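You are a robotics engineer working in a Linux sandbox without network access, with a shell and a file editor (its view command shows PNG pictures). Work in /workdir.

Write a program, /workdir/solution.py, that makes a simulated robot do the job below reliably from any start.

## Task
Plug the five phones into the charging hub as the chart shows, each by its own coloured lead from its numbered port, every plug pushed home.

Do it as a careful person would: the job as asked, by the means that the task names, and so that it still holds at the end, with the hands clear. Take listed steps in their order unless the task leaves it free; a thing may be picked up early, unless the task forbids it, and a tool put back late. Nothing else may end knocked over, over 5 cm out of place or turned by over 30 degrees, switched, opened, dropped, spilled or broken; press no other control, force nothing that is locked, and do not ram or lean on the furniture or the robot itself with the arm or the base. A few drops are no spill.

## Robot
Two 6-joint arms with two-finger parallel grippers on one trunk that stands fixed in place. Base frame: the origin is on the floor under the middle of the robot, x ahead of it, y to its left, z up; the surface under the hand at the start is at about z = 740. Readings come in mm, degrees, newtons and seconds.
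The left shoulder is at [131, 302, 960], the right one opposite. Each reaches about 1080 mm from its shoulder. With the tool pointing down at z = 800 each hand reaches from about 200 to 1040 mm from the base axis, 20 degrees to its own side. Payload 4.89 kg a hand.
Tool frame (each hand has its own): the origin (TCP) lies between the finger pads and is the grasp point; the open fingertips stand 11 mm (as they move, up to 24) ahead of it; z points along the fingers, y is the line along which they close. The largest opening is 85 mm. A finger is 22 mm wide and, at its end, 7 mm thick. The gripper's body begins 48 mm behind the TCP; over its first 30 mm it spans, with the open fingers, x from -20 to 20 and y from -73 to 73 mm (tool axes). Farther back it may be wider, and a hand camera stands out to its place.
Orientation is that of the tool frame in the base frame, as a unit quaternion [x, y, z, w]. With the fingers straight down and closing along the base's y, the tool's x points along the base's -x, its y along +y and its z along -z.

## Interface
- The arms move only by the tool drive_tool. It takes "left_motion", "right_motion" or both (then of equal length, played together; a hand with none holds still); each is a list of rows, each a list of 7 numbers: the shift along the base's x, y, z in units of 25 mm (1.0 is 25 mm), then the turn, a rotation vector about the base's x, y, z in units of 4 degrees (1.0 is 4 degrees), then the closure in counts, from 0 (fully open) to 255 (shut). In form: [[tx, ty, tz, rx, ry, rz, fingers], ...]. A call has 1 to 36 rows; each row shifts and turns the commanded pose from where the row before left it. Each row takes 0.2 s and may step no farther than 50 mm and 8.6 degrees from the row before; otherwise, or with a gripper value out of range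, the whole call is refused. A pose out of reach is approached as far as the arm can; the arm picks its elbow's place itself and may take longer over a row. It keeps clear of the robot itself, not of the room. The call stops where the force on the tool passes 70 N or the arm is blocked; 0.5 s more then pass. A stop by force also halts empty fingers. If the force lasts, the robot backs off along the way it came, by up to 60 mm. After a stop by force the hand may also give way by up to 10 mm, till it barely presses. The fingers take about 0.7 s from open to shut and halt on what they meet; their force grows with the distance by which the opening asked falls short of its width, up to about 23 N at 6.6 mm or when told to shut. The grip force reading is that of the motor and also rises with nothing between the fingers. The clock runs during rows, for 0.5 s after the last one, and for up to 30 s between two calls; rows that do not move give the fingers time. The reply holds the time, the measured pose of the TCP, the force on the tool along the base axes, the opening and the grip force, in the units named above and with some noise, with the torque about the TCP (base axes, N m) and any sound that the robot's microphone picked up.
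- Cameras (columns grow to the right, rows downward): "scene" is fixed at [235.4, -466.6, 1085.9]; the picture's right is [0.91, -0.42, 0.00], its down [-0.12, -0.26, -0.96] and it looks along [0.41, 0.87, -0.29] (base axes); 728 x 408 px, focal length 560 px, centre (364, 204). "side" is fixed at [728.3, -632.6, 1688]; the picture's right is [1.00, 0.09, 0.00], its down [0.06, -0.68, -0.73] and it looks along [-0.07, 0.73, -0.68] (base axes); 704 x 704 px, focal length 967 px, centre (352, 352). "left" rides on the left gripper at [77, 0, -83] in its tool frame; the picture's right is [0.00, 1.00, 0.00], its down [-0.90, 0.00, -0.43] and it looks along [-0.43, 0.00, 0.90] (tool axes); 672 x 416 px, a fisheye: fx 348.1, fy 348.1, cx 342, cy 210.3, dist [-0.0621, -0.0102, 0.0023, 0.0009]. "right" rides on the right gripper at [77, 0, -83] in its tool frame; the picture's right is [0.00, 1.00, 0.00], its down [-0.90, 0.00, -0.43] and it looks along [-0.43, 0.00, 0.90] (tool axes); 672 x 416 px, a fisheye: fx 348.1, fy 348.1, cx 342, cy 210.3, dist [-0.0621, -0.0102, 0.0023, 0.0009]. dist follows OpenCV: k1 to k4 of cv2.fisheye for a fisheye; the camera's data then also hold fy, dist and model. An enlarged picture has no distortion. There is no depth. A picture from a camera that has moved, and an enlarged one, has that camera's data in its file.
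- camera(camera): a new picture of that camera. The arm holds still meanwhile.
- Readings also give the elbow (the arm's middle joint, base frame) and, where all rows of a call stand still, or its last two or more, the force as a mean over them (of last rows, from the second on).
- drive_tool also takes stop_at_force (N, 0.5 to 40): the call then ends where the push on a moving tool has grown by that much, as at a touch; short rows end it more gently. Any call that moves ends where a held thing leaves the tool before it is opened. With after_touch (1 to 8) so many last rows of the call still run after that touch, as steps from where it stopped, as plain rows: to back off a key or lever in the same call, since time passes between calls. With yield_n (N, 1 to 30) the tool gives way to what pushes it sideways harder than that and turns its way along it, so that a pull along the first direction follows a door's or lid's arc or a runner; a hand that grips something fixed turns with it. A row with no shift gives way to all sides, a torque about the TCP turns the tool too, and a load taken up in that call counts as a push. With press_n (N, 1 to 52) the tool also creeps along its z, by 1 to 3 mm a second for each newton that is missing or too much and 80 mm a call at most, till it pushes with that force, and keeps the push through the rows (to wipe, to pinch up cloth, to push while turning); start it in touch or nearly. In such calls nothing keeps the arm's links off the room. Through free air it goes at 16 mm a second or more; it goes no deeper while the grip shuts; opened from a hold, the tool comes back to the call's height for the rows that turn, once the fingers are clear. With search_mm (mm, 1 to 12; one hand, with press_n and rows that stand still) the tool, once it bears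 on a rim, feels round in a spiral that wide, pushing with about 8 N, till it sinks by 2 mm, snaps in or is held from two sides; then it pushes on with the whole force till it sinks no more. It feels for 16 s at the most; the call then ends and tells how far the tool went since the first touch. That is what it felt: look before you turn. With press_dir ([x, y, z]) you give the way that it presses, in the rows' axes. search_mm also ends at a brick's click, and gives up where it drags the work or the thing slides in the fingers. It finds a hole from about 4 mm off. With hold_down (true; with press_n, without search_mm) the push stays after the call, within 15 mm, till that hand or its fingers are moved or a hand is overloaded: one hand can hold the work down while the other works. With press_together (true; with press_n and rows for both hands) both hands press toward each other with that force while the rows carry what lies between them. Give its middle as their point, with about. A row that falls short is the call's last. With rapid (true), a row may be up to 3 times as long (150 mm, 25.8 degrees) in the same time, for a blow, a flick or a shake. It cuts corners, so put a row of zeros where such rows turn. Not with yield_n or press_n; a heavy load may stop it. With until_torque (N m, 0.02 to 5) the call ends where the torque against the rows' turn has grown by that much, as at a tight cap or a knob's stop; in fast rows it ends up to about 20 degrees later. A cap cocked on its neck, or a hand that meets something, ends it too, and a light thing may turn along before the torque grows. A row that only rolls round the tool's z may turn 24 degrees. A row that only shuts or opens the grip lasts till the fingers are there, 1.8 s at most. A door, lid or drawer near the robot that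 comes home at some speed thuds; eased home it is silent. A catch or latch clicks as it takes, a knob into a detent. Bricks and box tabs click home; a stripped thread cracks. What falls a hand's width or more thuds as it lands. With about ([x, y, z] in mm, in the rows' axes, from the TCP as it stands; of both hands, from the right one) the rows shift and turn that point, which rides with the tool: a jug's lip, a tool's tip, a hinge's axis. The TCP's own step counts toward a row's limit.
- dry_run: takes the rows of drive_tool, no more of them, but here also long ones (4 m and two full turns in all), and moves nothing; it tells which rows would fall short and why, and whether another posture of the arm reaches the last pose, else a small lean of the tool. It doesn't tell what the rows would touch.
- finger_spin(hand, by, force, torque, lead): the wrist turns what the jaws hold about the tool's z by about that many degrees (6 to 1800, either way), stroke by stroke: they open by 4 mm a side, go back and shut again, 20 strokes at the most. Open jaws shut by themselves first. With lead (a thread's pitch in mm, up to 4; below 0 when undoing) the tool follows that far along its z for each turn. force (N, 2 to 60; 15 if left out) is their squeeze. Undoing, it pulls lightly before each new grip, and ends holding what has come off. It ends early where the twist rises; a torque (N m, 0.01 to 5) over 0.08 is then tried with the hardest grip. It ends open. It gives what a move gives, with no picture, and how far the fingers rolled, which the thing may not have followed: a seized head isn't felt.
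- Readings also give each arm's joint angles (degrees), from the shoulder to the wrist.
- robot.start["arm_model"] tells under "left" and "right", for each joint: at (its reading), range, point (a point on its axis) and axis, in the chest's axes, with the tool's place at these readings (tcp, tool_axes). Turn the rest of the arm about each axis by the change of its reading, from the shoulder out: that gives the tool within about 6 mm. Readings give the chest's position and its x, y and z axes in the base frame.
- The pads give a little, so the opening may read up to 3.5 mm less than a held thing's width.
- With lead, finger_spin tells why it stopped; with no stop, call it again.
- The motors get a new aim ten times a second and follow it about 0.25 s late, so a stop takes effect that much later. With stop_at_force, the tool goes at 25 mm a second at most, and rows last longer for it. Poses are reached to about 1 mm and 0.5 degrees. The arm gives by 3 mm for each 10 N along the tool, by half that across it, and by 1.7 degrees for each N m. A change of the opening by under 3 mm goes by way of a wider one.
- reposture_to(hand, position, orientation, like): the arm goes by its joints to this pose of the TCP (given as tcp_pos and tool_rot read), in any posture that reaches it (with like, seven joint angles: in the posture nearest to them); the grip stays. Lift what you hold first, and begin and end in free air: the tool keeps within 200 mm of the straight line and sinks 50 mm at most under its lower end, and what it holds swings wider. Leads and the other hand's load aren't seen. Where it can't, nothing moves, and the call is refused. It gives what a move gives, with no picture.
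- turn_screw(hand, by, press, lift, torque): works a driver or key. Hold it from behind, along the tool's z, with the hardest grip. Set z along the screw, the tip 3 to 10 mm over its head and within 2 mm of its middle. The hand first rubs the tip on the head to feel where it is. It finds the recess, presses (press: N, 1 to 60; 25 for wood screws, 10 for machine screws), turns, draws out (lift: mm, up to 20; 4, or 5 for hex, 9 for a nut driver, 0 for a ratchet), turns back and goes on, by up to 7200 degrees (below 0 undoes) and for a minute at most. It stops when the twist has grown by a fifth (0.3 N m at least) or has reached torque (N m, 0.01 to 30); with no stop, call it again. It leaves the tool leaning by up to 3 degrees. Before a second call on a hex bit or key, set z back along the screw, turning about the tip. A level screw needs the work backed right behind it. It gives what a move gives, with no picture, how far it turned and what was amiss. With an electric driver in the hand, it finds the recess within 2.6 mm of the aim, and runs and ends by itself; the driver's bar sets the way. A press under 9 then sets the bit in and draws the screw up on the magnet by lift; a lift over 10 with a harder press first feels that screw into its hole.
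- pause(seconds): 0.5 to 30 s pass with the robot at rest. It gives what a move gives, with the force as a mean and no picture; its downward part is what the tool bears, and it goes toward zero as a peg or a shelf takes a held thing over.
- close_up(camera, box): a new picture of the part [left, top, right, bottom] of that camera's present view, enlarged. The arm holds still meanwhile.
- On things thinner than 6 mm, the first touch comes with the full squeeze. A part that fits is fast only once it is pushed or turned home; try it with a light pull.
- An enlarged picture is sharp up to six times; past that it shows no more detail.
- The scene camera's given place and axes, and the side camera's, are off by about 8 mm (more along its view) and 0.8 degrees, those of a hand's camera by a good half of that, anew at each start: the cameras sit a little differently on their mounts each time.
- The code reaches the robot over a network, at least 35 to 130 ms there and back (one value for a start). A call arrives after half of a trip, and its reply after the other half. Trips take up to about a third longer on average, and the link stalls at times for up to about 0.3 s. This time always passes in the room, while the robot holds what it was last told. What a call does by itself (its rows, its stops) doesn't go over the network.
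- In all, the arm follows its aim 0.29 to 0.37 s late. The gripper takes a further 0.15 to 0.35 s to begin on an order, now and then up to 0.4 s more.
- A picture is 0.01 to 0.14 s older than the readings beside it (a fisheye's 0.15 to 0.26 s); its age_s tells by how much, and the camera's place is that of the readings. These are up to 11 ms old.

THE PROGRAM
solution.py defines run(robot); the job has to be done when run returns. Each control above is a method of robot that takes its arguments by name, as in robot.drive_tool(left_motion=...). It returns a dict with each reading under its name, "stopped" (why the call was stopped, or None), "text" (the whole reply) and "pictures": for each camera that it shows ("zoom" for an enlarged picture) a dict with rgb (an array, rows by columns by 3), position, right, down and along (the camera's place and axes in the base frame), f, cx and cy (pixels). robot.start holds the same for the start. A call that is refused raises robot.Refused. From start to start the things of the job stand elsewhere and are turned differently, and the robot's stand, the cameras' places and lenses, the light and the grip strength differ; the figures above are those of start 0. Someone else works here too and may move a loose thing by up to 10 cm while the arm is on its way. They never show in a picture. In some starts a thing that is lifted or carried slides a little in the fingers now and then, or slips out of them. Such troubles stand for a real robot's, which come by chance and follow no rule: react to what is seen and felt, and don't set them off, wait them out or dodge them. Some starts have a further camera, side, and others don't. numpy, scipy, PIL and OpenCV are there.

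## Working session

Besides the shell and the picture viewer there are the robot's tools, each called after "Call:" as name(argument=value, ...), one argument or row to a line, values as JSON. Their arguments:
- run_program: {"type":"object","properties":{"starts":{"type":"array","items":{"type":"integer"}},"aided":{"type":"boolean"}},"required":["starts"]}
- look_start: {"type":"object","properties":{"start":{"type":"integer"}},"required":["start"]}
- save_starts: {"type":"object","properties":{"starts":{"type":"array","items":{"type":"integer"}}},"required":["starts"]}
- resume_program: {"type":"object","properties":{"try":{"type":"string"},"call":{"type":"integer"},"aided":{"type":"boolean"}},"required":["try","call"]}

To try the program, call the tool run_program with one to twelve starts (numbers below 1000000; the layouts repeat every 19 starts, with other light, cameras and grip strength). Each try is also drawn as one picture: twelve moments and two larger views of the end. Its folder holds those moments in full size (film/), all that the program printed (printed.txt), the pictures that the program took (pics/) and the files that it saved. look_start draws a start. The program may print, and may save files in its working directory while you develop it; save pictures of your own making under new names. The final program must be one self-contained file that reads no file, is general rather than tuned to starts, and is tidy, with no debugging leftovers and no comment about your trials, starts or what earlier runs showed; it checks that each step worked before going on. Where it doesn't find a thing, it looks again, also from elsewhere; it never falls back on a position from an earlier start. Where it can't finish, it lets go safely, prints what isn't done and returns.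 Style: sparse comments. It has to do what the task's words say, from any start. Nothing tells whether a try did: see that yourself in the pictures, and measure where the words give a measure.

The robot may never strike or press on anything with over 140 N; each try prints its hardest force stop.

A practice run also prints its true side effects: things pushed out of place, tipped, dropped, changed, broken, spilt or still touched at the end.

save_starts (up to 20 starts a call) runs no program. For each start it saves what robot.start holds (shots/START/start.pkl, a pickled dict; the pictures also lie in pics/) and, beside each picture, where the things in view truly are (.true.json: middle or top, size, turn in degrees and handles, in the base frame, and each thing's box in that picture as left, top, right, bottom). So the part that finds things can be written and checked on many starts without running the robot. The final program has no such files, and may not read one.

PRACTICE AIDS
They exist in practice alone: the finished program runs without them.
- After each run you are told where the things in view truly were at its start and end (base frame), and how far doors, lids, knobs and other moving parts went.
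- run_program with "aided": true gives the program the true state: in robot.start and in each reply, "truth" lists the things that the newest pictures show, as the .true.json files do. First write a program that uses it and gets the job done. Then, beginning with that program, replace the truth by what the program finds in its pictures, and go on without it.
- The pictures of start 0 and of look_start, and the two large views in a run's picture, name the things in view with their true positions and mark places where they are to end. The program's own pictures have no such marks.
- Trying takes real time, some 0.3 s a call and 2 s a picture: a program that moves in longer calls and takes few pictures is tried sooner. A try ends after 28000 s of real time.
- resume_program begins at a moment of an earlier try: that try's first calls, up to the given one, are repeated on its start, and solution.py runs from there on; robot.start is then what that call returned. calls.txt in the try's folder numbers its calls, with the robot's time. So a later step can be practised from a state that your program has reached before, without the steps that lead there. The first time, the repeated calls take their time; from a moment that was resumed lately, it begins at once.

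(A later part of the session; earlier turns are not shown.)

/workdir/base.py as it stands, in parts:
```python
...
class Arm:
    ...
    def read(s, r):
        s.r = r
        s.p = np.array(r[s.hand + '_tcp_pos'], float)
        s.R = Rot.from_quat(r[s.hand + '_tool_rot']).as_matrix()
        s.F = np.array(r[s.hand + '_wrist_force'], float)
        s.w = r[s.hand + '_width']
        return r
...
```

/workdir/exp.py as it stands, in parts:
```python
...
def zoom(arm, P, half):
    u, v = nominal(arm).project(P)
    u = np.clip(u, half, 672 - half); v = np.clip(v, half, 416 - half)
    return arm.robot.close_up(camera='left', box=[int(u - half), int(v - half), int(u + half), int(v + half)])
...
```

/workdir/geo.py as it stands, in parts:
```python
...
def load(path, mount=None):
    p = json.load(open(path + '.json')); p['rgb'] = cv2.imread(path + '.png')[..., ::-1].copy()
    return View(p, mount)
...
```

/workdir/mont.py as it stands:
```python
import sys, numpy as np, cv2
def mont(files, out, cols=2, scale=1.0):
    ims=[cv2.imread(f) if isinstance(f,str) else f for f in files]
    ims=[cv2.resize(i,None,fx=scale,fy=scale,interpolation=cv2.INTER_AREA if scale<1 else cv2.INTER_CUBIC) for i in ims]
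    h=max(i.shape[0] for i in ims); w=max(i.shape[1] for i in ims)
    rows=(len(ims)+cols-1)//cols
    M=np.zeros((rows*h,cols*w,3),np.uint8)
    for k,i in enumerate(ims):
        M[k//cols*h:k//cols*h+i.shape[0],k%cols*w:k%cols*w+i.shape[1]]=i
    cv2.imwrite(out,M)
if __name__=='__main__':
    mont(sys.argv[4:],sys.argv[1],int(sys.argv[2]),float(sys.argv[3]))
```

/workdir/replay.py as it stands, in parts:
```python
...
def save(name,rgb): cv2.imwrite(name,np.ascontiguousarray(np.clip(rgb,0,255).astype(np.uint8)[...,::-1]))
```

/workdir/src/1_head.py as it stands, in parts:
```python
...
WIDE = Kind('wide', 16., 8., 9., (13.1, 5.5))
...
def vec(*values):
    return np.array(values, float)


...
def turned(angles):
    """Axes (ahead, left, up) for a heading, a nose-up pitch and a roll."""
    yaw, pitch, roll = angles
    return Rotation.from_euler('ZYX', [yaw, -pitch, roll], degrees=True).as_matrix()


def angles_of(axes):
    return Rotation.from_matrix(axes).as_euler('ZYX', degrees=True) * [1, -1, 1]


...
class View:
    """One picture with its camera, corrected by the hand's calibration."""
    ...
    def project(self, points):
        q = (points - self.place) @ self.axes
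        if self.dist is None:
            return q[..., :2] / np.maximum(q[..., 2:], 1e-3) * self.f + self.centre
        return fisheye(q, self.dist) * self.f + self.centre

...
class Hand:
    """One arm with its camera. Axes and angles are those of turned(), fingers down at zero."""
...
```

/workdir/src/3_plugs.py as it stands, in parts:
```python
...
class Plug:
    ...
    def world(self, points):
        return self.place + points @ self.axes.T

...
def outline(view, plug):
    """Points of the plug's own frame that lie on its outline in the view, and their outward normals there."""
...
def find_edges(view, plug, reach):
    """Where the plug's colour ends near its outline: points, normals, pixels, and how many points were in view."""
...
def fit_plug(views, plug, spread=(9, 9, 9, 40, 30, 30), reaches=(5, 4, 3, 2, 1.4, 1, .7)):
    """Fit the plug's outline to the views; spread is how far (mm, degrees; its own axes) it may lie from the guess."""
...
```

```bash
cd /workdir && cat src/2_station.py t_station.py dev_tail.py replay.py
```

```text
def find_hub(view):
    """The hub's number tiles in a wide picture: match, place of the middle port, heading."""
    step, size = 2., 131
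    template = np.zeros((size, size))
    for k in range(-2, 3):
        tile = box_image(28, 28, step, size, size) - .45 * box_image(12, 18, step, size, size)
        template += np.roll(tile, int(k * PORT_PITCH / step), 1)
    template = cv2.GaussianBlur(template[53:78, 11:120].astype(np.float32), (0, 0), 1)
    best = (0, None, 0)
    for yaw in range(-30, 31, 2):
        axes = turned((yaw, 0, 0))
        corner = vec(*view.place[:2], HUB_HEIGHT) + axes @ vec(0, -600, 0)
        points = lattice(corner, step * axes[:, 1], step * axes[:, 0], 600, 330)
        image = view.sample(points).min(2)
        contrast = cv2.matchTemplate(image, template, cv2.TM_CCOEFF) / (template.var() * template.size)
        match = cv2.matchTemplate(image, template, cv2.TM_CCOEFF_NORMED) * np.clip(contrast / 70, 0, 1)
        row, column = np.unravel_index(match.argmax(), match.shape)
        if match[row, column] > best[0]:
            best = (match[row, column], (points[row + 12, column + 54] - 17 * axes[:, 0]) * [1, 1, 0], yaw)
    return best


def find_socket(view, guess, kind, reach, side=Y):
    """The light rim of a socket near a guess in the front plane: its middle and how well it matches."""
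    step = .1
    width, height = kind.socket
    size = int((width + 3) / step) | 1, int((height + 3) / step) | 1
    outer, inner, core = (box_image(width + d, height + d, step, *size) for d in (1.4, 0, -1.8))
    template = (outer - inner) / (outer - inner).sum() - (inner - core) / (inner - core).sum()
    n = int(reach / step)
    corner = guess - step * (side * (size[0] // 2 + n) + Z * (size[1] // 2 + n))
    points = lattice(corner, step * side, step * Z, size[0] + 2 * n, size[1] + 2 * n)
    image = np.log(view.sample(points).min(2) + 20)
    match = cv2.GaussianBlur(cv2.matchTemplate(image, template.astype(np.float32), cv2.TM_CCORR), (0, 0), 1)
    row, column = np.add(np.unravel_index(match[1:-1, 1:-1].argmax(), (2 * n - 1, 2 * n - 1)), 1)
    place = guess + step * (side * (column - n + peak(*match[row, column - 1:column + 2]))
                            + Z * (row - n + peak(*match[row - 1:row + 2, column])))
    patch = image[row:row + size[1], column:column + size[0]]
    y, x = np.abs(np.indices(patch.shape) - (vec(*patch.shape)[:, None, None] - 1) / 2) * step
    rim, hole = outer - inner > .5, inner - core > .5
    ends, lower, left = x - width / 2 > y - height / 2, *(np.indices(patch.shape) < vec(*patch.shape)[:, None, None] / 2)
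    contrast = min(np.median(patch[rim & part]) - np.median(patch[hole & part])
                   for part in (ends & left, ends & ~left, ~ends & lower, ~ends & ~lower))
    return place, contrast if view.sees(place, 15) else 0


def peak(before, top, after):
    return np.clip((after - before) / (2 * (2 * top - before - after) + 1e-9), -1, 1)


def hub_ports(pose):
    return pose[:3] + np.arange(2, -3, -1)[:, None] * PORT_PITCH * heading(pose[3] + 90)


def calibrate(hand):
    """Find the hub's ports from several sides; that also tells how the camera sits on the hand."""
    guess = vec(0, 0, PORT_HEIGHT, 0, *hand.mount)
    spread = vec(10, 10, 10, 3, 6, 6, 6, .6, .6, .6)
    state, seen = guess, []

    def errors(x):
        out = [(x - guess) / spread]
        for view, index, uv in seen:
            view.remount(x[4:])
            ports = hub_ports(x)[index]
            out.append(((view.project(ports) - uv) * norm(ports - view.place)[:, None] / view.f).ravel() / .2)
        return np.concatenate(out)

    looks = [(0, 35, 290), (0, 52, 235), (32, 40, 235), (20, 12, 235), (0, 0, 225), (-20, 12, 235), (-32, 40, 235)]
    for yaw, pitch, distance in looks:
        hand.face(state[:3], (yaw, pitch, 0), distance)
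        view = hand.look_at(state[:3], 108)
        found = [find_socket(view, port, WIDE, 9 if len(seen) > 1 else 16, heading(state[3] + 90))
                 for port in hub_ports(state)]
        index = [k for k, (_, contrast) in enumerate(found) if contrast > .12]
        if len(index) >= 3:
            seen.append((view, index, view.project(np.array([found[k][0] for k in index]))))
            fit = least_squares(errors, state, loss='soft_l1', f_scale=2)
            state, hand.mount = fit.x, fit.x[4:]
    if len(seen) < 5 or np.median(np.abs(fit.fun[10:])) > 2:
        return False
    hand.shift_frame(state[:3] - PORT_HEIGHT * Z, state[3])
    return True


def find_phones(hand):
    """The socket and the colour of each phone in the racks beside the hub."""
    phones = []
    for sign in (1, -1):
        middle = vec(0, sign * 3 * SLOT_PITCH, PORT_HEIGHT)
        hand.face(middle, (0, 25, 0), 270)
        view = hand.look_at(middle, 118)
        for slot in (2, 3, 4):
            place, contrast = find_socket(view, vec(0, sign * slot * SLOT_PITCH, PORT_HEIGHT), NARROW, 9)
            if contrast > .12:
                place = view.at_height(view.project(place), PORT_HEIGHT)
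                front = lattice(place + vec(0, -22, -2), Y, Z, 45, 5)[:, np.abs(np.arange(-22, 23)) > 8]
                phones.append((place, np.median(view.sample(front), (0, 1))))
    return phones


def read_chart(view):
    """The chart's table, from port 1 down: the lead's colour and the phone's colour patch."""
    up = vec(math.sin(math.radians(15)), 0, math.cos(math.radians(15)))
    image = view.sample(lattice(vec(180, 300, 70) + 330 * up, -Y, -up, 600, 400))
    labels = hue_labels(image)
    choices = []
    for colour in HUES:
        mask = cv2.morphologyEx(np.uint8(labels == LABEL[colour]), cv2.MORPH_OPEN, np.ones((7, 13)))
        _, _, stats, middles = cv2.connectedComponentsWithStats(mask)
        choices.append([m for (_, _, w, h, area), m in zip(stats[1:], middles[1:])
                        if 1.4 < w / h < 3.5 and 150 < area < 800])
    best = (2.5, None, None)
    for patches in map(np.array, product(*choices)):
        order = np.argsort(patches[:, 1])
        slope, first = np.polyfit(np.arange(5), patches[order], 1)
        error = norm(first + np.arange(5)[:, None] * slope - patches[order]).max()
        if error < best[0] and 15 < slope[1] < 36 and abs(slope[0]) < 8:
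            best = (error, order, patches[order])
    _, order, patches = best
    if order is None:
        return None
    pitch = (patches[-1, 1] - patches[0, 1]) / 4
    paper = np.percentile(image[int(patches[0, 1]):int(patches[-1, 1]), int(patches[0, 0]):][:, :int(6 * pitch)], 70, (0, 1))
    spots = patches + [6.05 * pitch, 0]
    colours = [np.median(cv2.getRectSubPix(image, (7, 7), tuple(spot)), (0, 1)) for spot in spots]
    return [(list(HUES)[k], colour / paper * paper.mean()) for k, colour in zip(order, colours)]


def match_colours(wanted, seen):
    """For each wanted colour the index of the one seen that is most like it."""
    def features(colours):
        logs = np.log(np.array(colours) + 8)
        brightness = logs.mean(1, keepdims=True)
        tint = logs - brightness
        return np.hstack([tint - tint.mean(0), .7 * (brightness - brightness.mean())])
    cost = norm(features(wanted)[:, None] - features(seen)[None]) ** 2
    return linear_sum_assignment(cost)[1]

def run(robot):
    hand, spare = Hand(robot, 'left'), Hand(robot, 'right')
    spare.travel(vec(380, -360, 350), (0, 0, 0))
    hand.travel(vec(500, 330, 290), (0, 40, 0), rest=2)
    view = hand.look_wide()
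    score, place, yaw = find_hub(view)
    print('hub', score, place, yaw)
    hand.shift_frame(place, yaw)
    print(calibrate(hand), hand.origin, angles_of(hand.frame), hand.mount)
    phones = find_phones(hand)
    for p in phones: print(p)
    hand.face(vec(200, 0, 130), (0, 45, 0), 400)
    chart = read_chart(hand.look_at(vec(200, 0, 130), 200))
    print(chart)
    if chart and len(phones) == 5: print(match_colours([c for _, c in chart], [c for _, c in phones]))
    for y in (230, -20, -270):
        hand.place_eye(vec(-200, y, 420), (0, -8, 0))
        hand.enlarge([192, 0, 492, 300])


# ---- development only ----
import pickle as _pk, time as _time, traceback as _tb
np.set_printoptions(suppress=True, precision=2, linewidth=170)
class _Log:
    def __init__(s, robot):
        s._r, s.start, s.Refused, s.n = robot, robot.start, robot.Refused, 0
        s._f = open('log.pkl', 'wb'); s._put('start', {}, robot.start)
    def _put(s, name, kw, r):
        q = dict(r); q['pictures'] = {c: dict(p, rgb=cv2.imencode('.png', p['rgb'])[1].tobytes()) for c, p in r.get('pictures', {}).items()}
        _pk.dump((name, kw, q), s._f); s._f.flush()
    def __getattr__(s, name):
        def call(**kw):
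            r = getattr(s._r, name)(**kw); s.n += 1; s._put(name, kw, r); return r
        return call
_run = run
def run(robot):
    t = _time.time(); log = _Log(robot)
    try: _run(log)
    except Exception: _tb.print_exc(); print(_tb.format_exc())
    print('wall', round(_time.time() - t), 'cpu', round(_time.process_time()), 'calls', log.n)
import pickle, sys, numpy as np, cv2
def read_log(run):
    out=[]; f=open(f'{run}/log.pkl','rb')
    while True:
        try: out.append(pickle.load(f))
        except Exception: return out
def decode(r):
    r=dict(r); r['pictures']={c:dict(p,rgb=cv2.imdecode(np.frombuffer(p['rgb'],np.uint8),1)) for c,p in r['pictures'].items()}; return r
class End(BaseException): pass
class Replay:
    class Refused(Exception): pass
    def __init__(s,run,stop=None):
        s.log=read_log(run); s.start=decode(s.log[0][2]); s.n=0; s.stop=stop or len(s.log)-1
    def __getattr__(s,name):
        def call(**kw):
            if s.n>=s.stop: raise End('end')
            s.n+=1
            if s.log[s.n][0]!=name: raise End(f'diverged at {s.n}: {name} vs {s.log[s.n][0]}')
            return decode(s.log[s.n][2])
        return call
def save(name,rgb): cv2.imwrite(name,np.ascontiguousarray(np.clip(rgb,0,255).astype(np.uint8)[...,::-1]))
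```

```bash
cd /workdir && cat src/3_plugs.py t1.py; nproc; free -g
```

```text
@dataclass
class Plug:
    colour: str
    kind: Kind
    place: np.ndarray
    axes: np.ndarray
    score: float = 0.

    def moved(self, shift, turn):
        return Plug(self.colour, self.kind, self.place + self.axes @ shift, self.axes @ turn, self.score)

    def world(self, points):
        return self.place + points @ self.axes.T

    @property
    def tip(self):
        return self.world((BODY_HALF + self.kind.shell) * X)


def plug_solids(kind):
    """Corner points of a plug's rounded body and of the cone behind it."""
    radius = 1.8
    octant = np.array([(i, j, 4 - i - j) for i in range(5) for j in range(5 - i)], float)
    corner = vec(BODY_HALF, kind.width / 2, kind.height / 2) - radius + radius * octant / norm(octant)[:, None]
    body = np.vstack([corner * signs for signs in product((1, -1), repeat=3)])
    ring = np.array([heading(a)[[2, 0, 1]] for a in range(0, 360, 20)])
    return body, np.vstack([3.2 * ring - BODY_HALF * X, 2.3 * ring - BOOT_END * X])


SOLIDS = {kind: plug_solids(kind) for kind in (WIDE, NARROW)}


def outline(view, plug):
    """Points of the plug's own frame that lie on its outline in the view, and their outward normals there."""
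    scale = view.f / norm(plug.place - view.place)
    parts = []
    for solid in SOLIDS[plug.kind]:
        uv = view.project(plug.world(solid)).astype(np.float32)
        hull = cv2.convexHull(uv, returnPoints=False).ravel()
        hull = np.r_[hull, hull[0]]
        edges = np.diff(uv[hull], axis=0)
        normals = edges[:, ::-1] * [1, -1] / (norm(edges)[:, None] + 1e-9)
        ends = np.r_[0, np.cumsum(norm(edges))]
        along = np.arange(0, ends[-1], .7 * scale)
        points = np.stack([np.interp(along, ends, column) for column in solid[hull].T], -1)
        parts.append((points, normals[np.searchsorted(ends, along, 'right') - 1], uv[hull[:-1]], normals))
    kept = []
    for (points, normals, _, _), (_, _, corners, sides) in (parts, parts[::-1]):
        outside = ((view.project(plug.world(points))[:, None] - corners) * sides).sum(-1).max(1) > .6 * scale
        keep = outside & (points[:, 0] > 1 - BOOT_END)
        kept.append((points[keep], normals[keep]))
    return (np.vstack(part) for part in zip(*kept))


def find_edges(view, plug, reach):
    """Where the plug's colour ends near its outline: points, normals, pixels, and how many points were in view."""
    points, normals = outline(view, plug)
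    uv = view.project(plug.world(points))
    scale = view.f / norm(plug.place - view.place)
    n = int(reach * scale) + 2
    beyond = int(.8 * scale) + 1
    steps = np.arange(-n, n + beyond + 1)
    labels = lookup(view.labels, uv[:, None] + steps[:, None] * normals[:, None], cv2.INTER_NEAREST)
    own = labels == LABEL[plug.colour]
    other = (labels > 0) & ~own
    ends = own[:, :2 * n] & ~own[:, 1:2 * n + 1] & (labels[:, beyond + 1:] == 0)
    nearest = np.where(ends, np.abs(steps[:2 * n] + .5), np.inf).argmin(1)
    found = ends.any(1)
    hidden = ~found & other[:, n:n + beyond + 1].any(1)
    points, normals = points[found], normals[found]
    uv = uv[found] + (steps[nearest[found], None] + .5) * normals
    if len(uv):
        hue = np.radians(np.mean(HUES[plug.colour]) - vec(0, 120, 240))
        across = np.linspace(-1, 1, 13) * max(2.5, .3 * scale)
        chroma = lookup(view.rgb, uv[:, None] + across[:, None] * normals[:, None]) @ np.cos(hue)
        level = (chroma - chroma[:, -1:]) / np.maximum(chroma[:, :1] - chroma[:, -1:], 1)
        uv = uv + (2 * np.clip(level, 0, 1).mean(1, keepdims=True) - 1) * across[-1] * normals
    return points, normals, uv, len(found) - .7 * hidden.sum()


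def fit_plug(views, plug, spread=(9, 9, 9, 40, 30, 30), reaches=(5, 4, 3, 2, 1.4, 1, .7)):
    """Fit the plug's outline to the views; spread is how far (mm, degrees; its own axes) it may lie from the guess."""
    def posed(x):
        return plug.moved(x[:3], Rotation.from_rotvec(x[3:], degrees=True).as_matrix())

    def errors(x):
        at = posed(x)
        return np.concatenate([((view.project(at.world(points)) - uv) * normals).sum(1)
                               * norm(at.place - view.place) / view.f for view, points, normals, uv, _ in edges])

    x, prior = np.zeros(6), (.5 / np.array(spread)) ** 2
    for reach in reaches:
        edges = [(view, *find_edges(view, posed(x), reach)) for view in views]
        for _ in range(2):
            error = errors(x)
            slopes = np.stack([(errors(x + d) - error) * 100 for d in np.eye(6) / 100], 1)
            weighted = slopes.T / (1 + (error / (reach / 4)) ** 2)
            x = x - np.linalg.solve(weighted @ slopes + np.diag(prior), weighted @ error + prior * x)
    fitted = posed(x)
    fitted.score = np.exp(-(errors(x) / .3) ** 2).sum() / max(1, sum(edge[-1] for edge in edges))
    return fitted


def spot_plugs(view, colour, z=5.):
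    """Plug-shaped patches of a colour lying near the table, as rough plugs."""
    corner = vec(*np.round(view.at_height(vec(*view.rgb.shape[1::-1]) / 2, z)[:2]) - 260, z)
    labels = lookup(view.labels, view.project(lattice(corner, X, Y, 520, 520)), cv2.INTER_NEAREST)
    own = np.float32(labels == LABEL[colour])
    maybe = np.maximum(own, np.float32(.55) * (labels > 0))
    body = np.array(list(product(range(-10, 11, 2), range(-4, 5, 2))))
    boot = np.array(list(product(range(-24, -13, 2), (-1, 0, 1))))
    ring = np.array([*product((15, 17, 19), range(-6, 7, 2)), *product(range(-10, 11, 4), (-12, 12)),
                     *product((-19, -17, -15), (-7, -5.5, 5.5, 7))])
    shifts = np.array(list(product(range(-8, 9, 2), repeat=2)))
    yaws = np.arange(-180, 180, 10)
    turns = np.array([turned((yaw, 0, 0))[:2, :2] for yaw in yaws])
    blurred = cv2.GaussianBlur(own, (0, 0), 4)
    plugs = []
    while blurred.max() > .45 and len(plugs) < 8:
        middle = vec(*cv2.minMaxLoc(blurred)[3])

        def cover(image, points):
            uv = middle + shifts[:, None, None] + np.einsum('aij,pj->api', turns, points)
            return lookup(image, uv.reshape(-1, len(points), 2)).mean(1)

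        score = cover(maybe, body) * (.6 + .4 * cover(maybe, boot)) - 1.2 * cover(own, ring)
        shift, turn = divmod(score.argmax(), len(yaws))
        cv2.circle(blurred, tuple(int(m) for m in middle), 13, 0, -1)
        middle = middle + shifts[shift]
        strip = lookup(own, middle + lattice(vec(-9, -11), vec(1, 0), vec(0, 1), 19, 23) @ turns[turn].T)
        kind = WIDE if np.percentile(strip.sum(0), 70) > 14.8 else NARROW
        plugs.append(Plug(colour, kind, corner + [*middle, 0], turned((yaws[turn], 0, 0)), score.max()))
    return [plug for plug in plugs if plug.score > .5 and view.sees(plug.place, 12)]


def locate_plug(views, rough, kinds):
    """The full pose of a plug near a rough one, from several close views."""
    def sketch(z):
        place = views[0].at_height(views[0].project(rough.place), z)
        patch = lattice(place - vec(8, 8, 0), X, Y, 17, 17)
        own = [lookup(view.labels, view.project(patch), cv2.INTER_NEAREST) == LABEL[rough.colour] for view in views]
        return np.min(own, 0).mean() - z / 400, place

    near = [p for p in spot_plugs(views[0], rough.colour) if norm(p.place - rough.place) < 30]
    if not near:
        return None
    rough = min(near, key=lambda p: norm(p.place - rough.place))
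    place = max(map(sketch, range(4, 44, 4)), key=lambda s: s[0])[1]
    best = None
    for flip, roll in ((0, 0), (0, 90), (0, 40), (0, -40), (180, 0), (180, 90)):
        for kind in kinds:
            plug = fit_plug(views, Plug(rough.colour, kind, place, rough.axes @ turned((flip, 0, roll))))
            if best is None or plug.score > best.score:
                best = plug
        if best.score > .8:
            break
    if best.axes[2, 2] < 0:
        best.axes = best.axes * [1, -1, -1]
    return best if best.score > .45 else None


def lead_points(views, middle, radius=75):
    """Points on the leads near a place, from several close views: x, y, height of the top, label."""
    steps = np.arange(-radius, radius, 1.5)
    heights = np.arange(-4, 50, 1.5)
    cells = np.stack(np.meshgrid(middle[0] + steps, middle[1] + steps, indexing='ij'), -1).reshape(-1, 2)
    points = np.concatenate(np.broadcast_arrays(cells[:, None], heights[None, :, None]), -1)[..., :3]
    labels, depths, seen = [], [], []
    for view in views:
        uv = view.project(points)
        depth = cv2.distanceTransform(view.labels, cv2.DIST_L2, 3) * norm(middle - view.place) / view.f
        labels.append(lookup(view.labels, uv, cv2.INTER_NEAREST))
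        depths.append(lookup(depth, uv))
        seen.append(view.sees(points))
    labels, seen = np.array(labels), np.array(seen)
    depth = np.where(seen, depths, 9).min(0)
    found = []
    for label in LABEL.values():
        votes = (labels == label).sum(0)
        weight = ((votes >= 2) & (depth > .9)) * np.minimum(depth, 4) ** 2 * np.where(votes == len(views), 1, .15)
        filled = weight.sum(1) > 1.2
        weight = weight[filled]
        half = np.clip(depth[filled][np.arange(len(weight)), weight.argmax(1)], CABLE / 2, 4)
        z = np.maximum(weight @ heights / weight.sum(1), half)
        found.append(np.c_[cells[filled], z + half, np.full(len(z), label)])
    return np.vstack(found)


@dataclass
class Grip:
    place: np.ndarray
    angles: tuple
    opening: float
    shift: float
    cost: float


def finger_floor(points, firm, place, yaw, across, gap):
    """How low open fingers can come at a place, and how many hanging cable points they would brush."""
    x, y = np.abs((points[:, :2] - place[:2]) @ turned((yaw, 0, 0))[:2, :2]).T
    out = y - across / 2 - gap
    underside = np.select([out < 9, out < 19, out < 31, out < 48], [0, 9, 33, 48], 999)
    beside = (x < FINGER_HALF + 1.5) & (y > across / 2 - 1)
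    top = points[:, 2] - underside
    brushed = beside & ~firm & (out > 4) & (points[:, 2] > 11)
    top = np.where(brushed, np.minimum(top, CABLE * (out < 9)), top)
    return top[beside].max(initial=0), np.sum(brushed & (points[:, 2] > underside))


def plan_grip(plug, points, fixed):
    """The best place to take a plug, or failing that its cable, among the leads and fixed things around it."""
    own = points[:, 3] == LABEL[plug.colour]
    yaw, pitch, roll = angles_of(plug.axes)
    x, y = ((points[:, :2] - plug.place[:2]) @ turned((yaw, 0, 0))[:2, :2]).T
    cos, sin = np.abs(heading(roll)[:2])
    across, tall = plug.kind.width * cos + plug.kind.height * sin, plug.kind.width * sin + plug.kind.height * cos
    itself = own & (x > -BOOT_END - 3) & (x < BOOT_END) & (np.abs(y) < np.where(x > -16, across / 2 + 4, 6))
    grips = []

    def consider(place, angles, across, top, least, shift, cost, ignored):
        around = np.vstack([points[~ignored, :3], fixed])
        firm = np.arange(len(around)) >= np.sum(~ignored)
        for gap in (5, 3.5, 2.3):
            floor, brushed = finger_floor(around, firm, place, angles[0], across, gap)
            floor = max(min(floor, CABLE + .2) if floor < CABLE + 1.2 else floor, top - tall - 3)
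            if top - floor >= least:
                total = cost + .5 * max(0, min(7, top) - (top - floor)) + .25 * (5 - gap) + min(2, brushed / 15)
                grips.append(Grip(vec(*place[:2], floor), angles, across + 2 * gap, shift, total))

    for shift in (-.5, -3, -6, -9, -12, -15, 2, 5, 8, 11, 14):
        top = plug.world(np.clip(shift, -8, 8) * X)[2] + tall / 2
        cost = .15 * abs(shift + .5) + 3 * (not -7 < shift < 1)
        consider(plug.world(shift * X), (yaw, np.clip(pitch, -8, 12), 0), across, top, 2.8, shift, cost, itself)
    cable = points[own & ~itself]
    for point in cable[::4]:
        distance = norm(point[:2] - plug.place[:2])
        stretch = cable[norm(cable[:, :2] - point[:2]) < 10]
        if 26 < distance < 70 and len(stretch) > 12 and (point[:2] - plug.place[:2]) @ plug.axes[:2, 0] < 0:
            middle = stretch[:, :3].mean(0)
            along = np.linalg.svd(stretch[:, :2] - middle[:2], full_matrices=False)[2][0]
            along *= np.sign(along @ (plug.place - middle)[:2])
            offset = points[:, :2] - middle[:2]
            ignored = itself | own & (np.abs(offset @ [along[1], -along[0]]) < 4.5)
            angles = (math.degrees(math.atan2(along[1], along[0])), 0, 0)
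            consider(middle, angles, CABLE + 1, middle[2], 2.5, -distance, 7 + distance / 20, ignored)
    return min(grips, key=lambda grip: grip.cost, default=None)
from replay import *
import time,json,glob
for f in ('1_head','2_station','3_plugs'): exec(open(f'src/{f}.py').read())
np.set_printoptions(suppress=True,precision=2,linewidth=170)
class R: start=pickle.load(open('shots/0/start.pkl','rb'))
def pic(f):
    p=json.load(open(f[:-4]+'.json')); p['rgb']=cv2.imread(f)[...,::-1].copy(); p['position']=np.array(p['position']); return p
h=Hand(R,'left'); h.mount=np.load('m0.npy'); h.origin=vec(724.6,345.2,739.3)
fs=sorted(glob.glob('runs/004_start0/pics/*zoom.png'))
vs=[View(pic(f),h) for f in fs[12:]]
for sub,P in ((vs[:4],vec(648,531,744)),(vs[4:],vec(640,606,744))):
    t=time.time()
    p=locate_plug(sub,Plug('red',WIDE,P-h.origin,np.eye(3)),[WIDE,NARROW])
    print(p.kind.name,p.place,angles_of(p.axes),p.score,time.time()-t)
    for v in sub:
        pts,n,uv,c=find_edges(v,p,.7); e=((uv-v.project(p.world(pts)))*n).sum(1)*norm(p.place-v.place)/v.f
        print('  ',len(e),c,[ (nm,round(np.median(e[m]),2)) for nm,m in (('front',pts[:,0]>11.3),('side',(abs(pts[:,0])<10)),('rear',(pts[:,0]<-11.3)&(pts[:,0]>-12.01)),('boot',pts[:,0]<-12.5)) if m.any()])
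fs=sorted(glob.glob('runs/005_start0/pics/*zoom.png'))
for f in fs:
    v=View(pic(f),h); g=v.place+vec(77,0,-103)-h.mount[:3]@v.axes.T
    p=fit_plug([v],Plug('red',WIDE,g,turned((5*(f in fs[:3]),0,0))),spread=(6,2,4,.7,10,2))
    print(p.place,p.place-g,angles_of(p.axes),p.score)
for s,o,m in ((3,[724.86,295.48,740.48],[-2.89,1.05,-0.44,0.05,-0.36,-0.64]),(7,[825.01,394.79,739.9],[-0.57,1.07,-9,-0.65,0.35,-0.41]),(11,[725.16,345.38,739.83],[-3.9,-2.69,-0.07,0.34,0.11,0.11])):
    h.origin=vec(*o);h.mount=vec(*m);h.station=(-365,285)
    vs=[View(pic(f),h) for f in sorted(glob.glob(f'runs/006_start{s}/pics/*zoom.png'))[-3:]]
    t=time.time()
    for c in HUES:
        print(s,c,[(k,p.kind.name[0],(p.place+h.origin)[:2].round().tolist(),round(angles_of(p.axes)[0]),round(float(p.score),2)) for k,v in enumerate(vs) for p in spot_plugs(v,c)])
    print(time.time()-t)
2
               total        used        free      shared  buff/cache   available
Mem:               3           0           3           0           0           3
Swap:              0           0           0
```

```bash
cd /workdir && ls runs/* | head -80; ls runs/006_start3/pics; cat runs/005_start0/printed.txt | head -80
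```

```text
runs/002_start0:
calls.txt
film
film.png
pics
printed.txt
solution.py

runs/003_start0:
calls.txt
film
film.png
pics
printed.txt
solution.py

runs/003_start15:
calls.txt
film
film.png
pics
printed.txt
solution.py

runs/003_start18:
calls.txt
film
film.png
pics
printed.txt
solution.py

runs/003_start3:
calls.txt
film
film.png
pics
printed.txt
solution.py

runs/003_start6:
calls.txt
film
film.png
pics
printed.txt
solution.py

runs/003_start7:
calls.txt
film
film.png
pics
printed.txt
solution.py

runs/004_start0:
calls.txt
film
film.png
pics
printed.txt
solution.py

runs/005_start0:
calls.txt
film
film.png
pics
printed.txt
solution.py

runs/006_start11:
calls.txt
film
film.png
log.pkl
pics
printed.txt
solution.py
000_left.json
000_left.png
000_right.json
000_right.png
000_scene.json
000_scene.png
000_side.json
000_side.png
004_left.json
004_left.png
006_zoom.json
006_zoom.png
009_zoom.json
009_zoom.png
011_zoom.json
011_zoom.png
014_zoom.json
014_zoom.png
016_zoom.json
016_zoom.png
018_zoom.json
018_zoom.png
021_zoom.json
021_zoom.png
023_zoom.json
023_zoom.png
026_zoom.json
026_zoom.png
028_zoom.json
028_zoom.png
031_zoom.json
031_zoom.png
033_zoom.json
033_zoom.png
036_zoom.json
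036_zoom.png
go 5.0 [598.2 460.5 852.5] [ 0.    0.11 -0.  ] F [ 0.7 -0.9  0. ] [0.01, 0.0, -0.01] w 85.2 0.0  []
[0, 0.3, 0] [599.3 460.9 851.3]
[0, 0.3, 0] [599.2 460.9 851.2]
[0, 0.3, 0] [599.6 461.8 851.6]
[0, 0.3, 0] [600.7 461.5 850.4]
[0, -0.3, 0] [600.6 461.5 850.5]
[0, -0.3, 0] [599.9 460.6 849.5]
[0, -0.3, 0] [599.9 460.6 849.5]
[0, -0.3, 0] [601.1 460.1 850.4]
[0, 0, 0.3] [601.  460.1 850.3]
[0, 0, 0.3] [599.9 460.5 850.3]
[0, 0, 0.3] [599.9 460.5 850.4]
[0, 0, -0.3] [599.7 459.6 850.4]
[0, 0, -0.3] [599.7 459.8 850.4]
[0, 0, -0.3] [599.7 459.8 850.4]
[0.3, 0, 0] [600.8 459.5 850.6]
[0.3, 0, 0] [600.8 459.4 850.6]
[0.3, 0, 0] [600.8 459.4 850.6]
[-0.3, 0, 0] [600.8 459.4 850.6]
[-0.3, 0, 0] [601.2 460.3 850.5]
[-0.3, 0, 0] [599.5 459.8 849.4]
hover 24.2 [647.2 532.8 800.6] [ 4.93 -0.01 -0.23] F [ 0.  -0.1 -0.7] [-0.03, 0.03, 0.01] w 30.6 0.0  []
  fine 25.1 [646.8 530.1 800.6] [ 4.93 -0.12 -0.11] F [-0.1  1.2  0.5] [-0.02, 0.02, -0.03] w 30.6 0.1  []
  fine 26.0 [647.9 529.8 799.3] [4.93 0.14 0.57] F [-0.3 -0.2  0.5] [0.0, 0.0, 0.0] w 30.6 0.0  []
down 28.1 [647.8 532.2 765.3] [ 5.04 -0.12 -0.11] F [ 0.1 -0.4 -1.1] [0.01, -0.02, 0.0] w 30.6 0.1  []
  fine 29.0 [648.3 530.6 765.1] [ 5.04 -0.12 -0.11] F [-0.1 -1.  -0.6] [0.01, 0.01, 0.0] w 30.6 0.1  []
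shut 30.4 [648.3 530.6 765. ] [ 5.04 -0.12 -0.11] F [ 0.7 -0.3  0.2] [0.01, -0.02, 0.03] w 15.9 22.3  []
lift 31.3 [646.4 529.6 800.1] [ 5.04  0.11 -0.12] F [-1.   0.   0.4] [-0.03, 0.0, 0.02] w 15.9 23.1  []
carry 33.7 [683.5 386.7 797.8] [0.34 0.12 0.23] F [ 0.1 -0.3 -0.2] [-0.01, 0.0, 0.02] w 15.9 22.8  []
  fine 34.6 [696.7 384.  796.3] [-0.23  0.   -0.  ] F [ 0.1 -0.6 -0.1] [0.01, -0.01, 0.0] w 15.9 23.0  []
  fine 35.5 [694.9 385.9 796.3] [-0.23 -0.11 -0.11] F [ 0.1 -0.1  0.6] [0.0, 0.02, -0.01] w 15.9 23.3  []
push 37.0 [700.6 385.1 795.9] [-0.23 -0.11 -0.11] F [ 1.3 -0.4 -0.1] [-0.01, -0.02, 0.01] w 15.9 22.4  []
push 38.3 [701.4 385.  796.1] [-0.23 -0.11 -0.11] F [ 0.2 -0.2 -0.4] [0.01, -0.02, -0.03] w 15.9 23.0  []
push 39.6 [702.5 385.5 796.1] [-0.23 -0.11 -0.11] F [-0.4  0.4 -0.6] [0.0, 0.0, 0.03] w 15.9 22.6  []
push 40.9 [703.7 385.1 797.1] [-0.11 -0.23 -0.11] F [-0.6  0.4  2.2] [0.03, -0.03, 0.02] w 15.9 23.1  []
push 42.2 [704.7 385.2 797.1] [-0.23 -0.23 -0.12] F [-1.8 -0.4  2.2] [0.0, -0.02, -0.01] w 15.9 22.7  []
push 43.5 [705.1 385.  797.1] [-0.11 -0.11 -0.  ] F [-2.7  1.4  3.4] [0.01, -0.04, 0.02] w 15.9 23.1  []
push 44.8 [705.5 384.9 796.9] [-0.11 -0.11 -0.  ] F [-2.3  1.8  3. ] [0.05, 0.03, -0.01] w 15.9 22.6  []
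push 46.1 [705.5 384.9 796.9] [-0.11 -0.11 -0.  ] F [-3.3  1.4  3.4] [0.03, 0.02, 0.02] w 15.9 22.9  []
push 47.4 [706.4 384.8 797.1] [-0.23  0.   -0.11] F [-4.8  0.3  3.3] [0.02, 0.05, -0.01] w 15.9 22.6  []
push 48.7 [706.9 384.9 797.1] [-0.11  0.   -0.11] F [-7.  -0.2  4.3] [0.04, 0.05, 0.03] w 15.9 22.7  []
push 50.0 [707.  384.7 796.9] [-0.11  0.11 -0.11] F [-7.6  0.8  4.1] [0.02, 0.05, -0.01] w 15.9 22.5  []
push 51.3 [707.1 384.7 796.9] [-0.11  0.11 -0.11] F [-7.1  0.   3.5] [0.04, 0.07, 0.01] w 15.9 22.8  []
push 52.6 [708.3 384.6 797. ] [-0.11  0.23  0.  ] F [-9.5  1.8  5.2] [0.04, 0.08, 0.01] w 15.9 22.8  []
push 53.9 [708.3 384.6 797. ] [-0.11  0.23  0.  ] F [-9.5  0.8  5.4] [0.04, 0.07, 0.03] w 15.9 23.1  []
push 55.2 [710.7 384.5 796.9] [-0.    0.23  0.11] F [-9.5  3.6  5.4] [0.11, 0.07, 0.03] w 15.9 22.7  []
push 56.5 [711.5 384.5 797.1] [-0.11  0.23  0.  ] F [-8.7  2.4  5.2] [0.05, 0.09, 0.04] w 15.9 22.7  ['heard: snap']
push 57.8 [712.3 384.7 797. ] [-0.11  0.23  0.  ] F [-9.1  2.2  4.9] [0.05, 0.1, 0.06] w 15.9 23.0  []
push 59.0 [712.7 384.7 797.1] [-0.11  0.34  0.  ] F [-9.4  2.2  5.6] [0.04, 0.09, 0.02] w 15.9 22.3  []
push 60.4 [712.8 384.7 797.1] [ 0.11  0.46 -0.  ] F [-14.4   2.5   8.6] [0.05, 0.17, 0.06] w 15.9 22.6  []
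push 61.6 [712.8 384.7 797.1] [ 0.    0.46 -0.11] F [-16.2   1.6   8.2] [0.01, 0.18, 0.03] w 15.9 23.2  []
pull 63.0 [712.8 384.8 797.1] [-0.11  0.46 -0.23] F [-12.5  -0.3   8.3] [0.02, 0.13, -0.01] w 15.9 22.8  []
pull 64.3 [712.8 384.8 797.1] [ 0.    0.34 -0.11] F [-7.7  0.3  4.8] [0.02, 0.1, -0.02] w 15.9 22.5  []
pull 65.6 [712.7 384.8 797. ] [ 0.    0.23 -0.11] F [-8.9  1.1  6.9] [0.0, 0.1, 0.03] w 15.9 22.7  []
pull 66.9 [712.7 384.7 797. ] [ 0.    0.   -0.11] F [-3.8  1.9  3.1] [0.01, 0.04, 0.0] w 15.9 22.4  []
pull 68.2 [712.6 384.8 796.9] [-0.   -0.11 -0.11] F [-1.   0.1  2.4] [0.0, -0.02, 0.01] w 15.9 23.0  []
pull 69.5 [712.5 384.8 796.9] [-0.12 -0.23 -0.23] F [ 2.5 -1.3  2.5] [0.01, -0.1, -0.03] w 15.9 22.5  []
pull 70.8 [712.5 384.8 796.9] [-0.12 -0.23 -0.23] F [ 2.2 -1.   2.4] [-0.04, -0.06, -0.01] w 15.9 22.6  []
pull 72.1 [712.4 384.9 796.8] [-0.12 -0.46 -0.34] F [ 4.5 -1.3  3.9] [-0.04, -0.16, -0.03] w 15.9 23.3  []
open 73.8 [712.3 384.8 796.8] [-0.12 -0.46 -0.34] F [-0.4 -0.3 -0.2] [0.02, 0.01, 0.01] w 30.3 0.0  []
```

View /workdir/start0/pics/000_side.png

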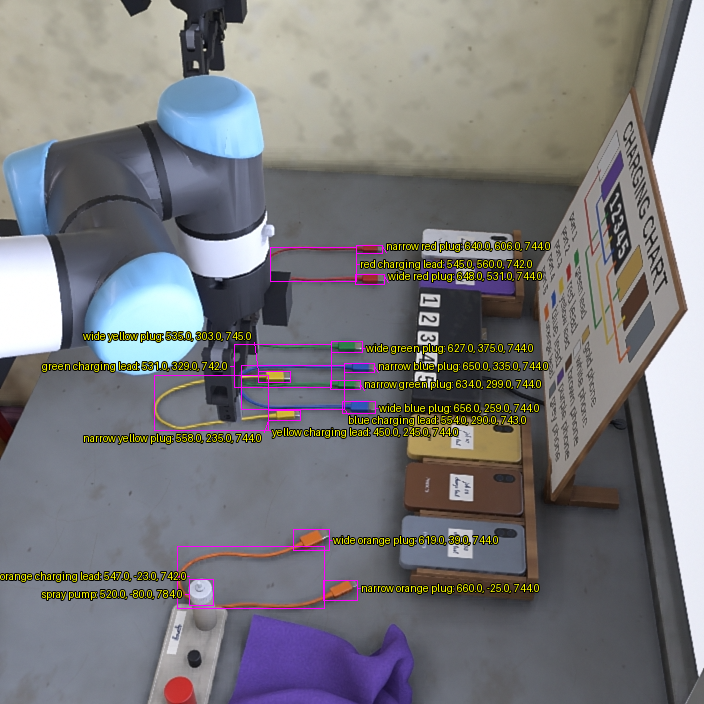

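```bash
cd /workdir && ls runs/005_start0/pics/*zoom.png; python3 mont.py v/a.png 3 0.6 runs/006_start3/pics/03[136]_zoom.png runs/006_start7/pics/03[136]_zoom.png; python3 mont.py v/b.png 3 0.6 runs/005_start0/pics/*zoom.png; python3 -c "
import cv2,glob
for f in sorted(glob.glob('runs/005_start0/pics/*zoom.png')): print(f,cv2.imread(f).shape)"; cat runs/005_start0/solution.py | tail -50
```

```text
runs/005_start0/pics/033_zoom.png
runs/005_start0/pics/035_zoom.png
runs/005_start0/pics/037_zoom.png
runs/005_start0/pics/042_zoom.png
runs/005_start0/pics/070_zoom.png
runs/005_start0/pics/082_zoom.png
runs/005_start0/pics/033_zoom.png (672, 672, 3)
runs/005_start0/pics/035_zoom.png (672, 672, 3)
runs/005_start0/pics/037_zoom.png (672, 672, 3)
runs/005_start0/pics/042_zoom.png (672, 672, 3)
runs/005_start0/pics/070_zoom.png (672, 672, 3)
runs/005_start0/pics/082_zoom.png (672, 672, 3)
    A = arm.R @ AX
    return View(dict(rgb=None, f=348.1, cx=342, cy=210.3, dist=[-0.0621, -0.0102, 0.0023, 0.0009], model='fisheye', position=arm.p + arm.R @ CAM, right=A[:, 0], down=A[:, 1], along=A[:, 2]))
def zoom(arm, P, half):
    u, v = nominal(arm).project(P)
    u = np.clip(u, half, 672 - half); v = np.clip(v, half, 416 - half)
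    return arm.robot.close_up(camera='left', box=[int(u - half), int(v - half), int(u + half), int(v + half)])
def aim(arm, P, yaw, pitch, dist, off=0.):
    R = attitude(yaw, pitch)
    d = R @ np.array([-np.sin(np.radians(25.5 + off)), 0, np.cos(np.radians(25.5 + off))])
    p = np.array(P) - d * dist - R @ CAM
    arm.go(p, R, still=2)
    return p
np.set_printoptions(suppress=True, precision=2, linewidth=150)
def run(robot):
    L, Rr = Arm(robot, 'left'), Arm(robot, 'right')
    def say(t):
        print(t, L.r['time_s'], L.p, Rot.from_matrix(L.R @ DOWN.T).as_euler('zyx', degrees=True), 'F', L.F, L.r['left_torque'], 'w', L.w, L.r['left_grasp_force'], (L.r['stopped'] or '')[:60], [l for l in L.r['text'].split('\n') if not l.startswith(('left', 'right', 'chest', 'time'))])
    def fine(p, R, n=3):
        for k in range(n):
            L.go(p, R); say('  fine')
    Rr.go([400, -330, 1080], attitude())
    L.go([600, 460, 850], attitude()); say('go')
    for d in ([0, .3, 0],) * 4 + ([0, -.3, 0],) * 4 + ([0, 0, .3],) * 3 + ([0, 0, -.3],) * 3 + ([.3, 0, 0],) * 3 + ([-.3, 0, 0],) * 3:
        L.read(robot.drive_tool(left_motion=[list(np.array(d) / 25) + [0, 0, 0, 0]])); print(d, L.p)
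    L.go([647.5, 530.8, 800], attitude(5), grip=165); say('hover')
    fine([647.5, 530.8, 800], attitude(5), 2)
    L.go([647.5, 530.8, 764.9], attitude(5), stop_at_force=6); say('down')
    fine([647.5, 530.8, 764.9], attitude(5), 1)
    zoom(L, L.p - [4, 0, 20], 70)
    L.read(robot.drive_tool(left_motion=[[0] * 6 + [255]])); L.grip = 255; say('shut')
    zoom(L, L.p - [4, 0, 20], 70)
    L.go([647.5, 530.8, 800], attitude(5)); say('lift')
    zoom(L, L.p - [4, 0, 20], 70)
    L.go([685, 385.2, 796.9], attitude(0), step=20); say('carry')
    fine([695, 385.2, 796.9], attitude(0), 2)
    zoom(L, L.p - [-4, 0, 20], 70)
    robot.camera(camera='left')
    robot.camera(camera='scene')
    for k in range(20):
        L.read(robot.drive_tool(left_motion=[[(6 if k == 0 else .8) / 25, 0, 0, 0, 0, 0, 255]] + [[0] * 6 + [255]] * 2)); say('push')
        if abs(L.F[0]) > 28: break
    zoom(L, L.p - [-4, 0, 20], 70)
    for k in range(8):
        L.read(robot.drive_tool(left_motion=[[-.8 / 25, 0, 0, 0, 0, 0, 255]] + [[0] * 6 + [255]] * 2)); say('pull')
        if L.F[0] > 4: break
    L.read(robot.drive_tool(left_motion=[[0] * 6 + [165]])); L.grip = 165; say('open')
    zoom(L, L.p - [-4, 0, 20], 70)
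    L.go(L.p + [-10, 0, 80])
    L.go([560, 460, 960], attitude(0, -5), grip=0)
    robot.camera(camera='left')
```

View /workdir/v/a.png

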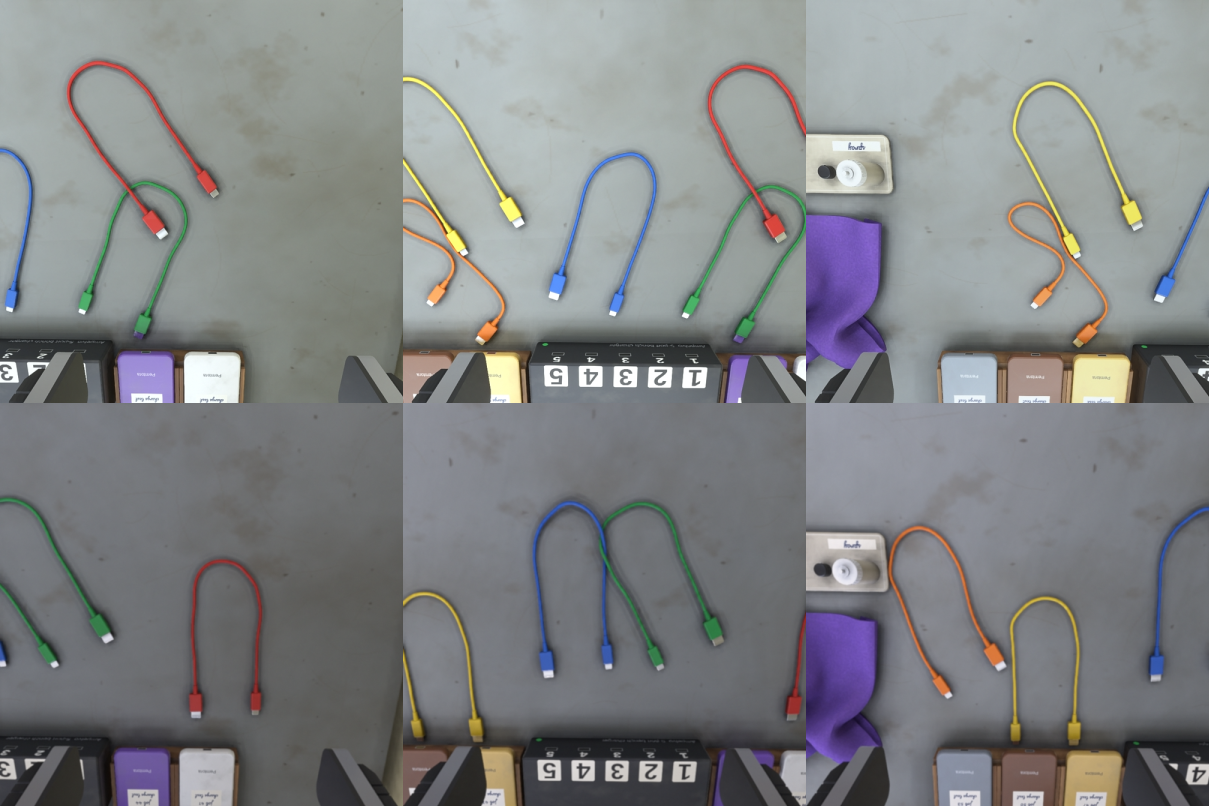

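View /workdir/v/b.png

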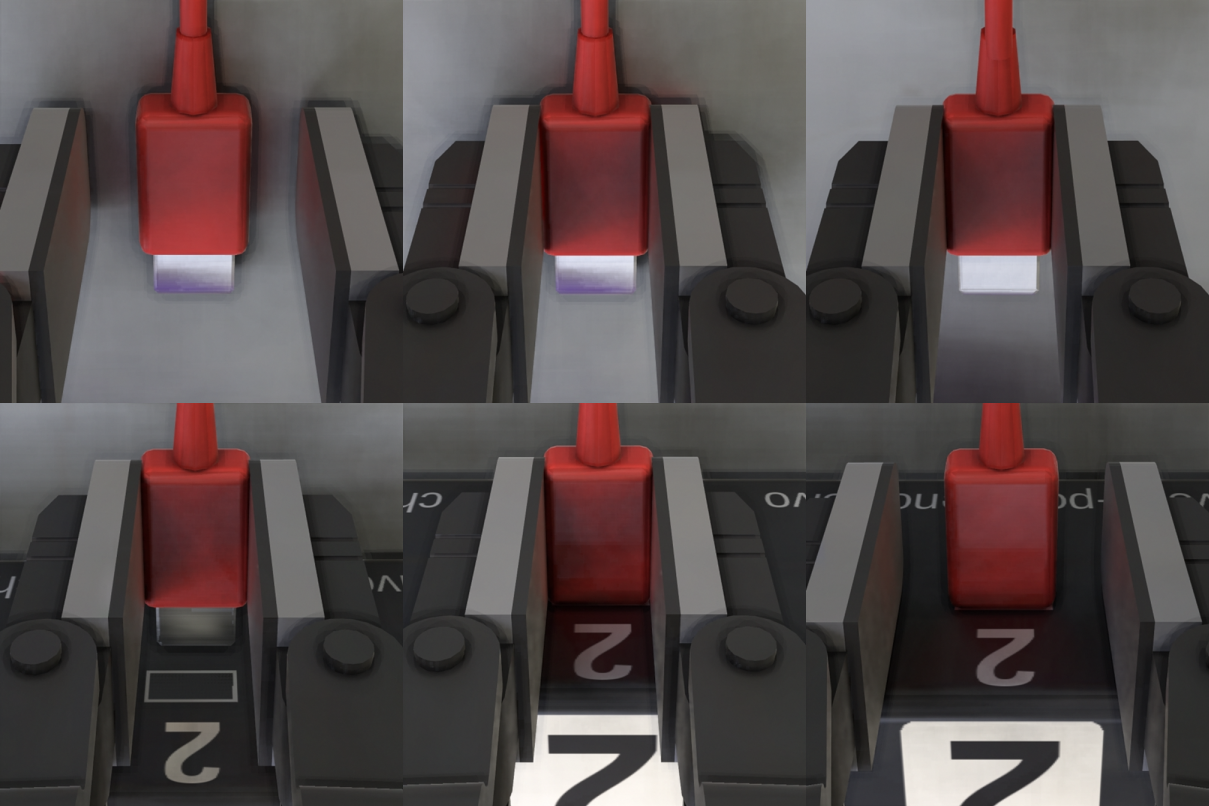

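```bash
cd /workdir && cat > t2.py <<'E'
from replay import *
import time,json,glob
for f in ('1_head','2_station','3_plugs'): exec(open(f'src/{f}.py').read())
np.set_printoptions(suppress=True,precision=2,linewidth=170)
class R: start=pickle.load(open('shots/0/start.pkl','rb'))
def pic(f):
    p=json.load(open(f[:-4]+'.json')); p['rgb']=cv2.imread(f)[...,::-1].copy(); p['position']=np.array(p['position']); return p
def overlay(v,p,reach=.7):
    im=v.rgb.copy()
    pts,n,uv,c=find_edges(v,p,reach)
    o,_=outline(v,p)
    for q in v.project(p.world(o)): cv2.circle(im,tuple(int(round(a)) for a in q),1,(0,255,255),-1)
    for q in uv: cv2.circle(im,tuple(int(round(a)) for a in q),1,(255,255,0),-1)
    return im
if __name__=='__main__':
    h=Hand(R,'left'); h.mount=np.load('m0.npy'); h.origin=vec(724.6,345.2,739.3); print(h.mount,h.eye)
    print(R.start['arm_model']['left']['range'])
    fs=sorted(glob.glob('runs/005_start0/pics/*zoom.png'))
    T=[(648.3,530.6,765.1),(648.3,530.6,765.),(646.4,529.6,800.1),(694.9,385.9,796.3),(712.8,384.7,797.1),(712.3,384.8,796.8)]
    ims=[]
    for f,t in zip(fs,T):
        v=View(pic(f),h); g=vec(*t)-h.origin-vec(0,0,21.7)
        p=fit_plug([v],Plug('red',WIDE,g,turned((5*(f in fs[:3]),0,0))),spread=(6,2,4,.7,10,2))
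        print(p.place,p.place-g,angles_of(p.axes),p.score)
        im=overlay(v,p); im[v.labels==0]*=.6
        ims.append(im[:560,170:500])
    save('v/a.png',np.vstack([np.hstack(ims[:3]),np.hstack(ims[3:])]))
E
python3 t2.py
```

```text
[ 1.67  4.67 -6.61  0.19 -0.11  0.07] [-76.8  -0.4  82.8]
[[-170.0, 170.0], [-95.0, 112.0], [0.0, 0.0], [2.0, 164.0], [-66.0, 273.0], [-170.0, 170.0], [-175.0, 175.0]]
[-76.03 185.9    4.13] [0.27 0.5  0.03] [ 4.76  0.64 -0.03] 0.9611634546641995
[-77.07 185.94   5.79] [-0.77  0.54  1.79] [ 5.65 -1.46  0.06] 0.6243287135493918
[-78.05 185.02  39.93] [0.15 0.62 0.83] [ 6.09 -0.49  0.07] 0.6530284209710729
[-29.76  41.48  36.54] [-0.06  0.78  1.24] [ 1.02 -0.47  0.09] 0.6055870427630109
[-12.27  40.09  37.57] [-0.47  0.59  1.47] [ 1.06 -1.45  0.1 ] 0.47533450536818905
[-11.81  39.93  36.23] [0.49 0.33 0.43] [-0.11  3.43 -0.01] 0.812629684805138
```

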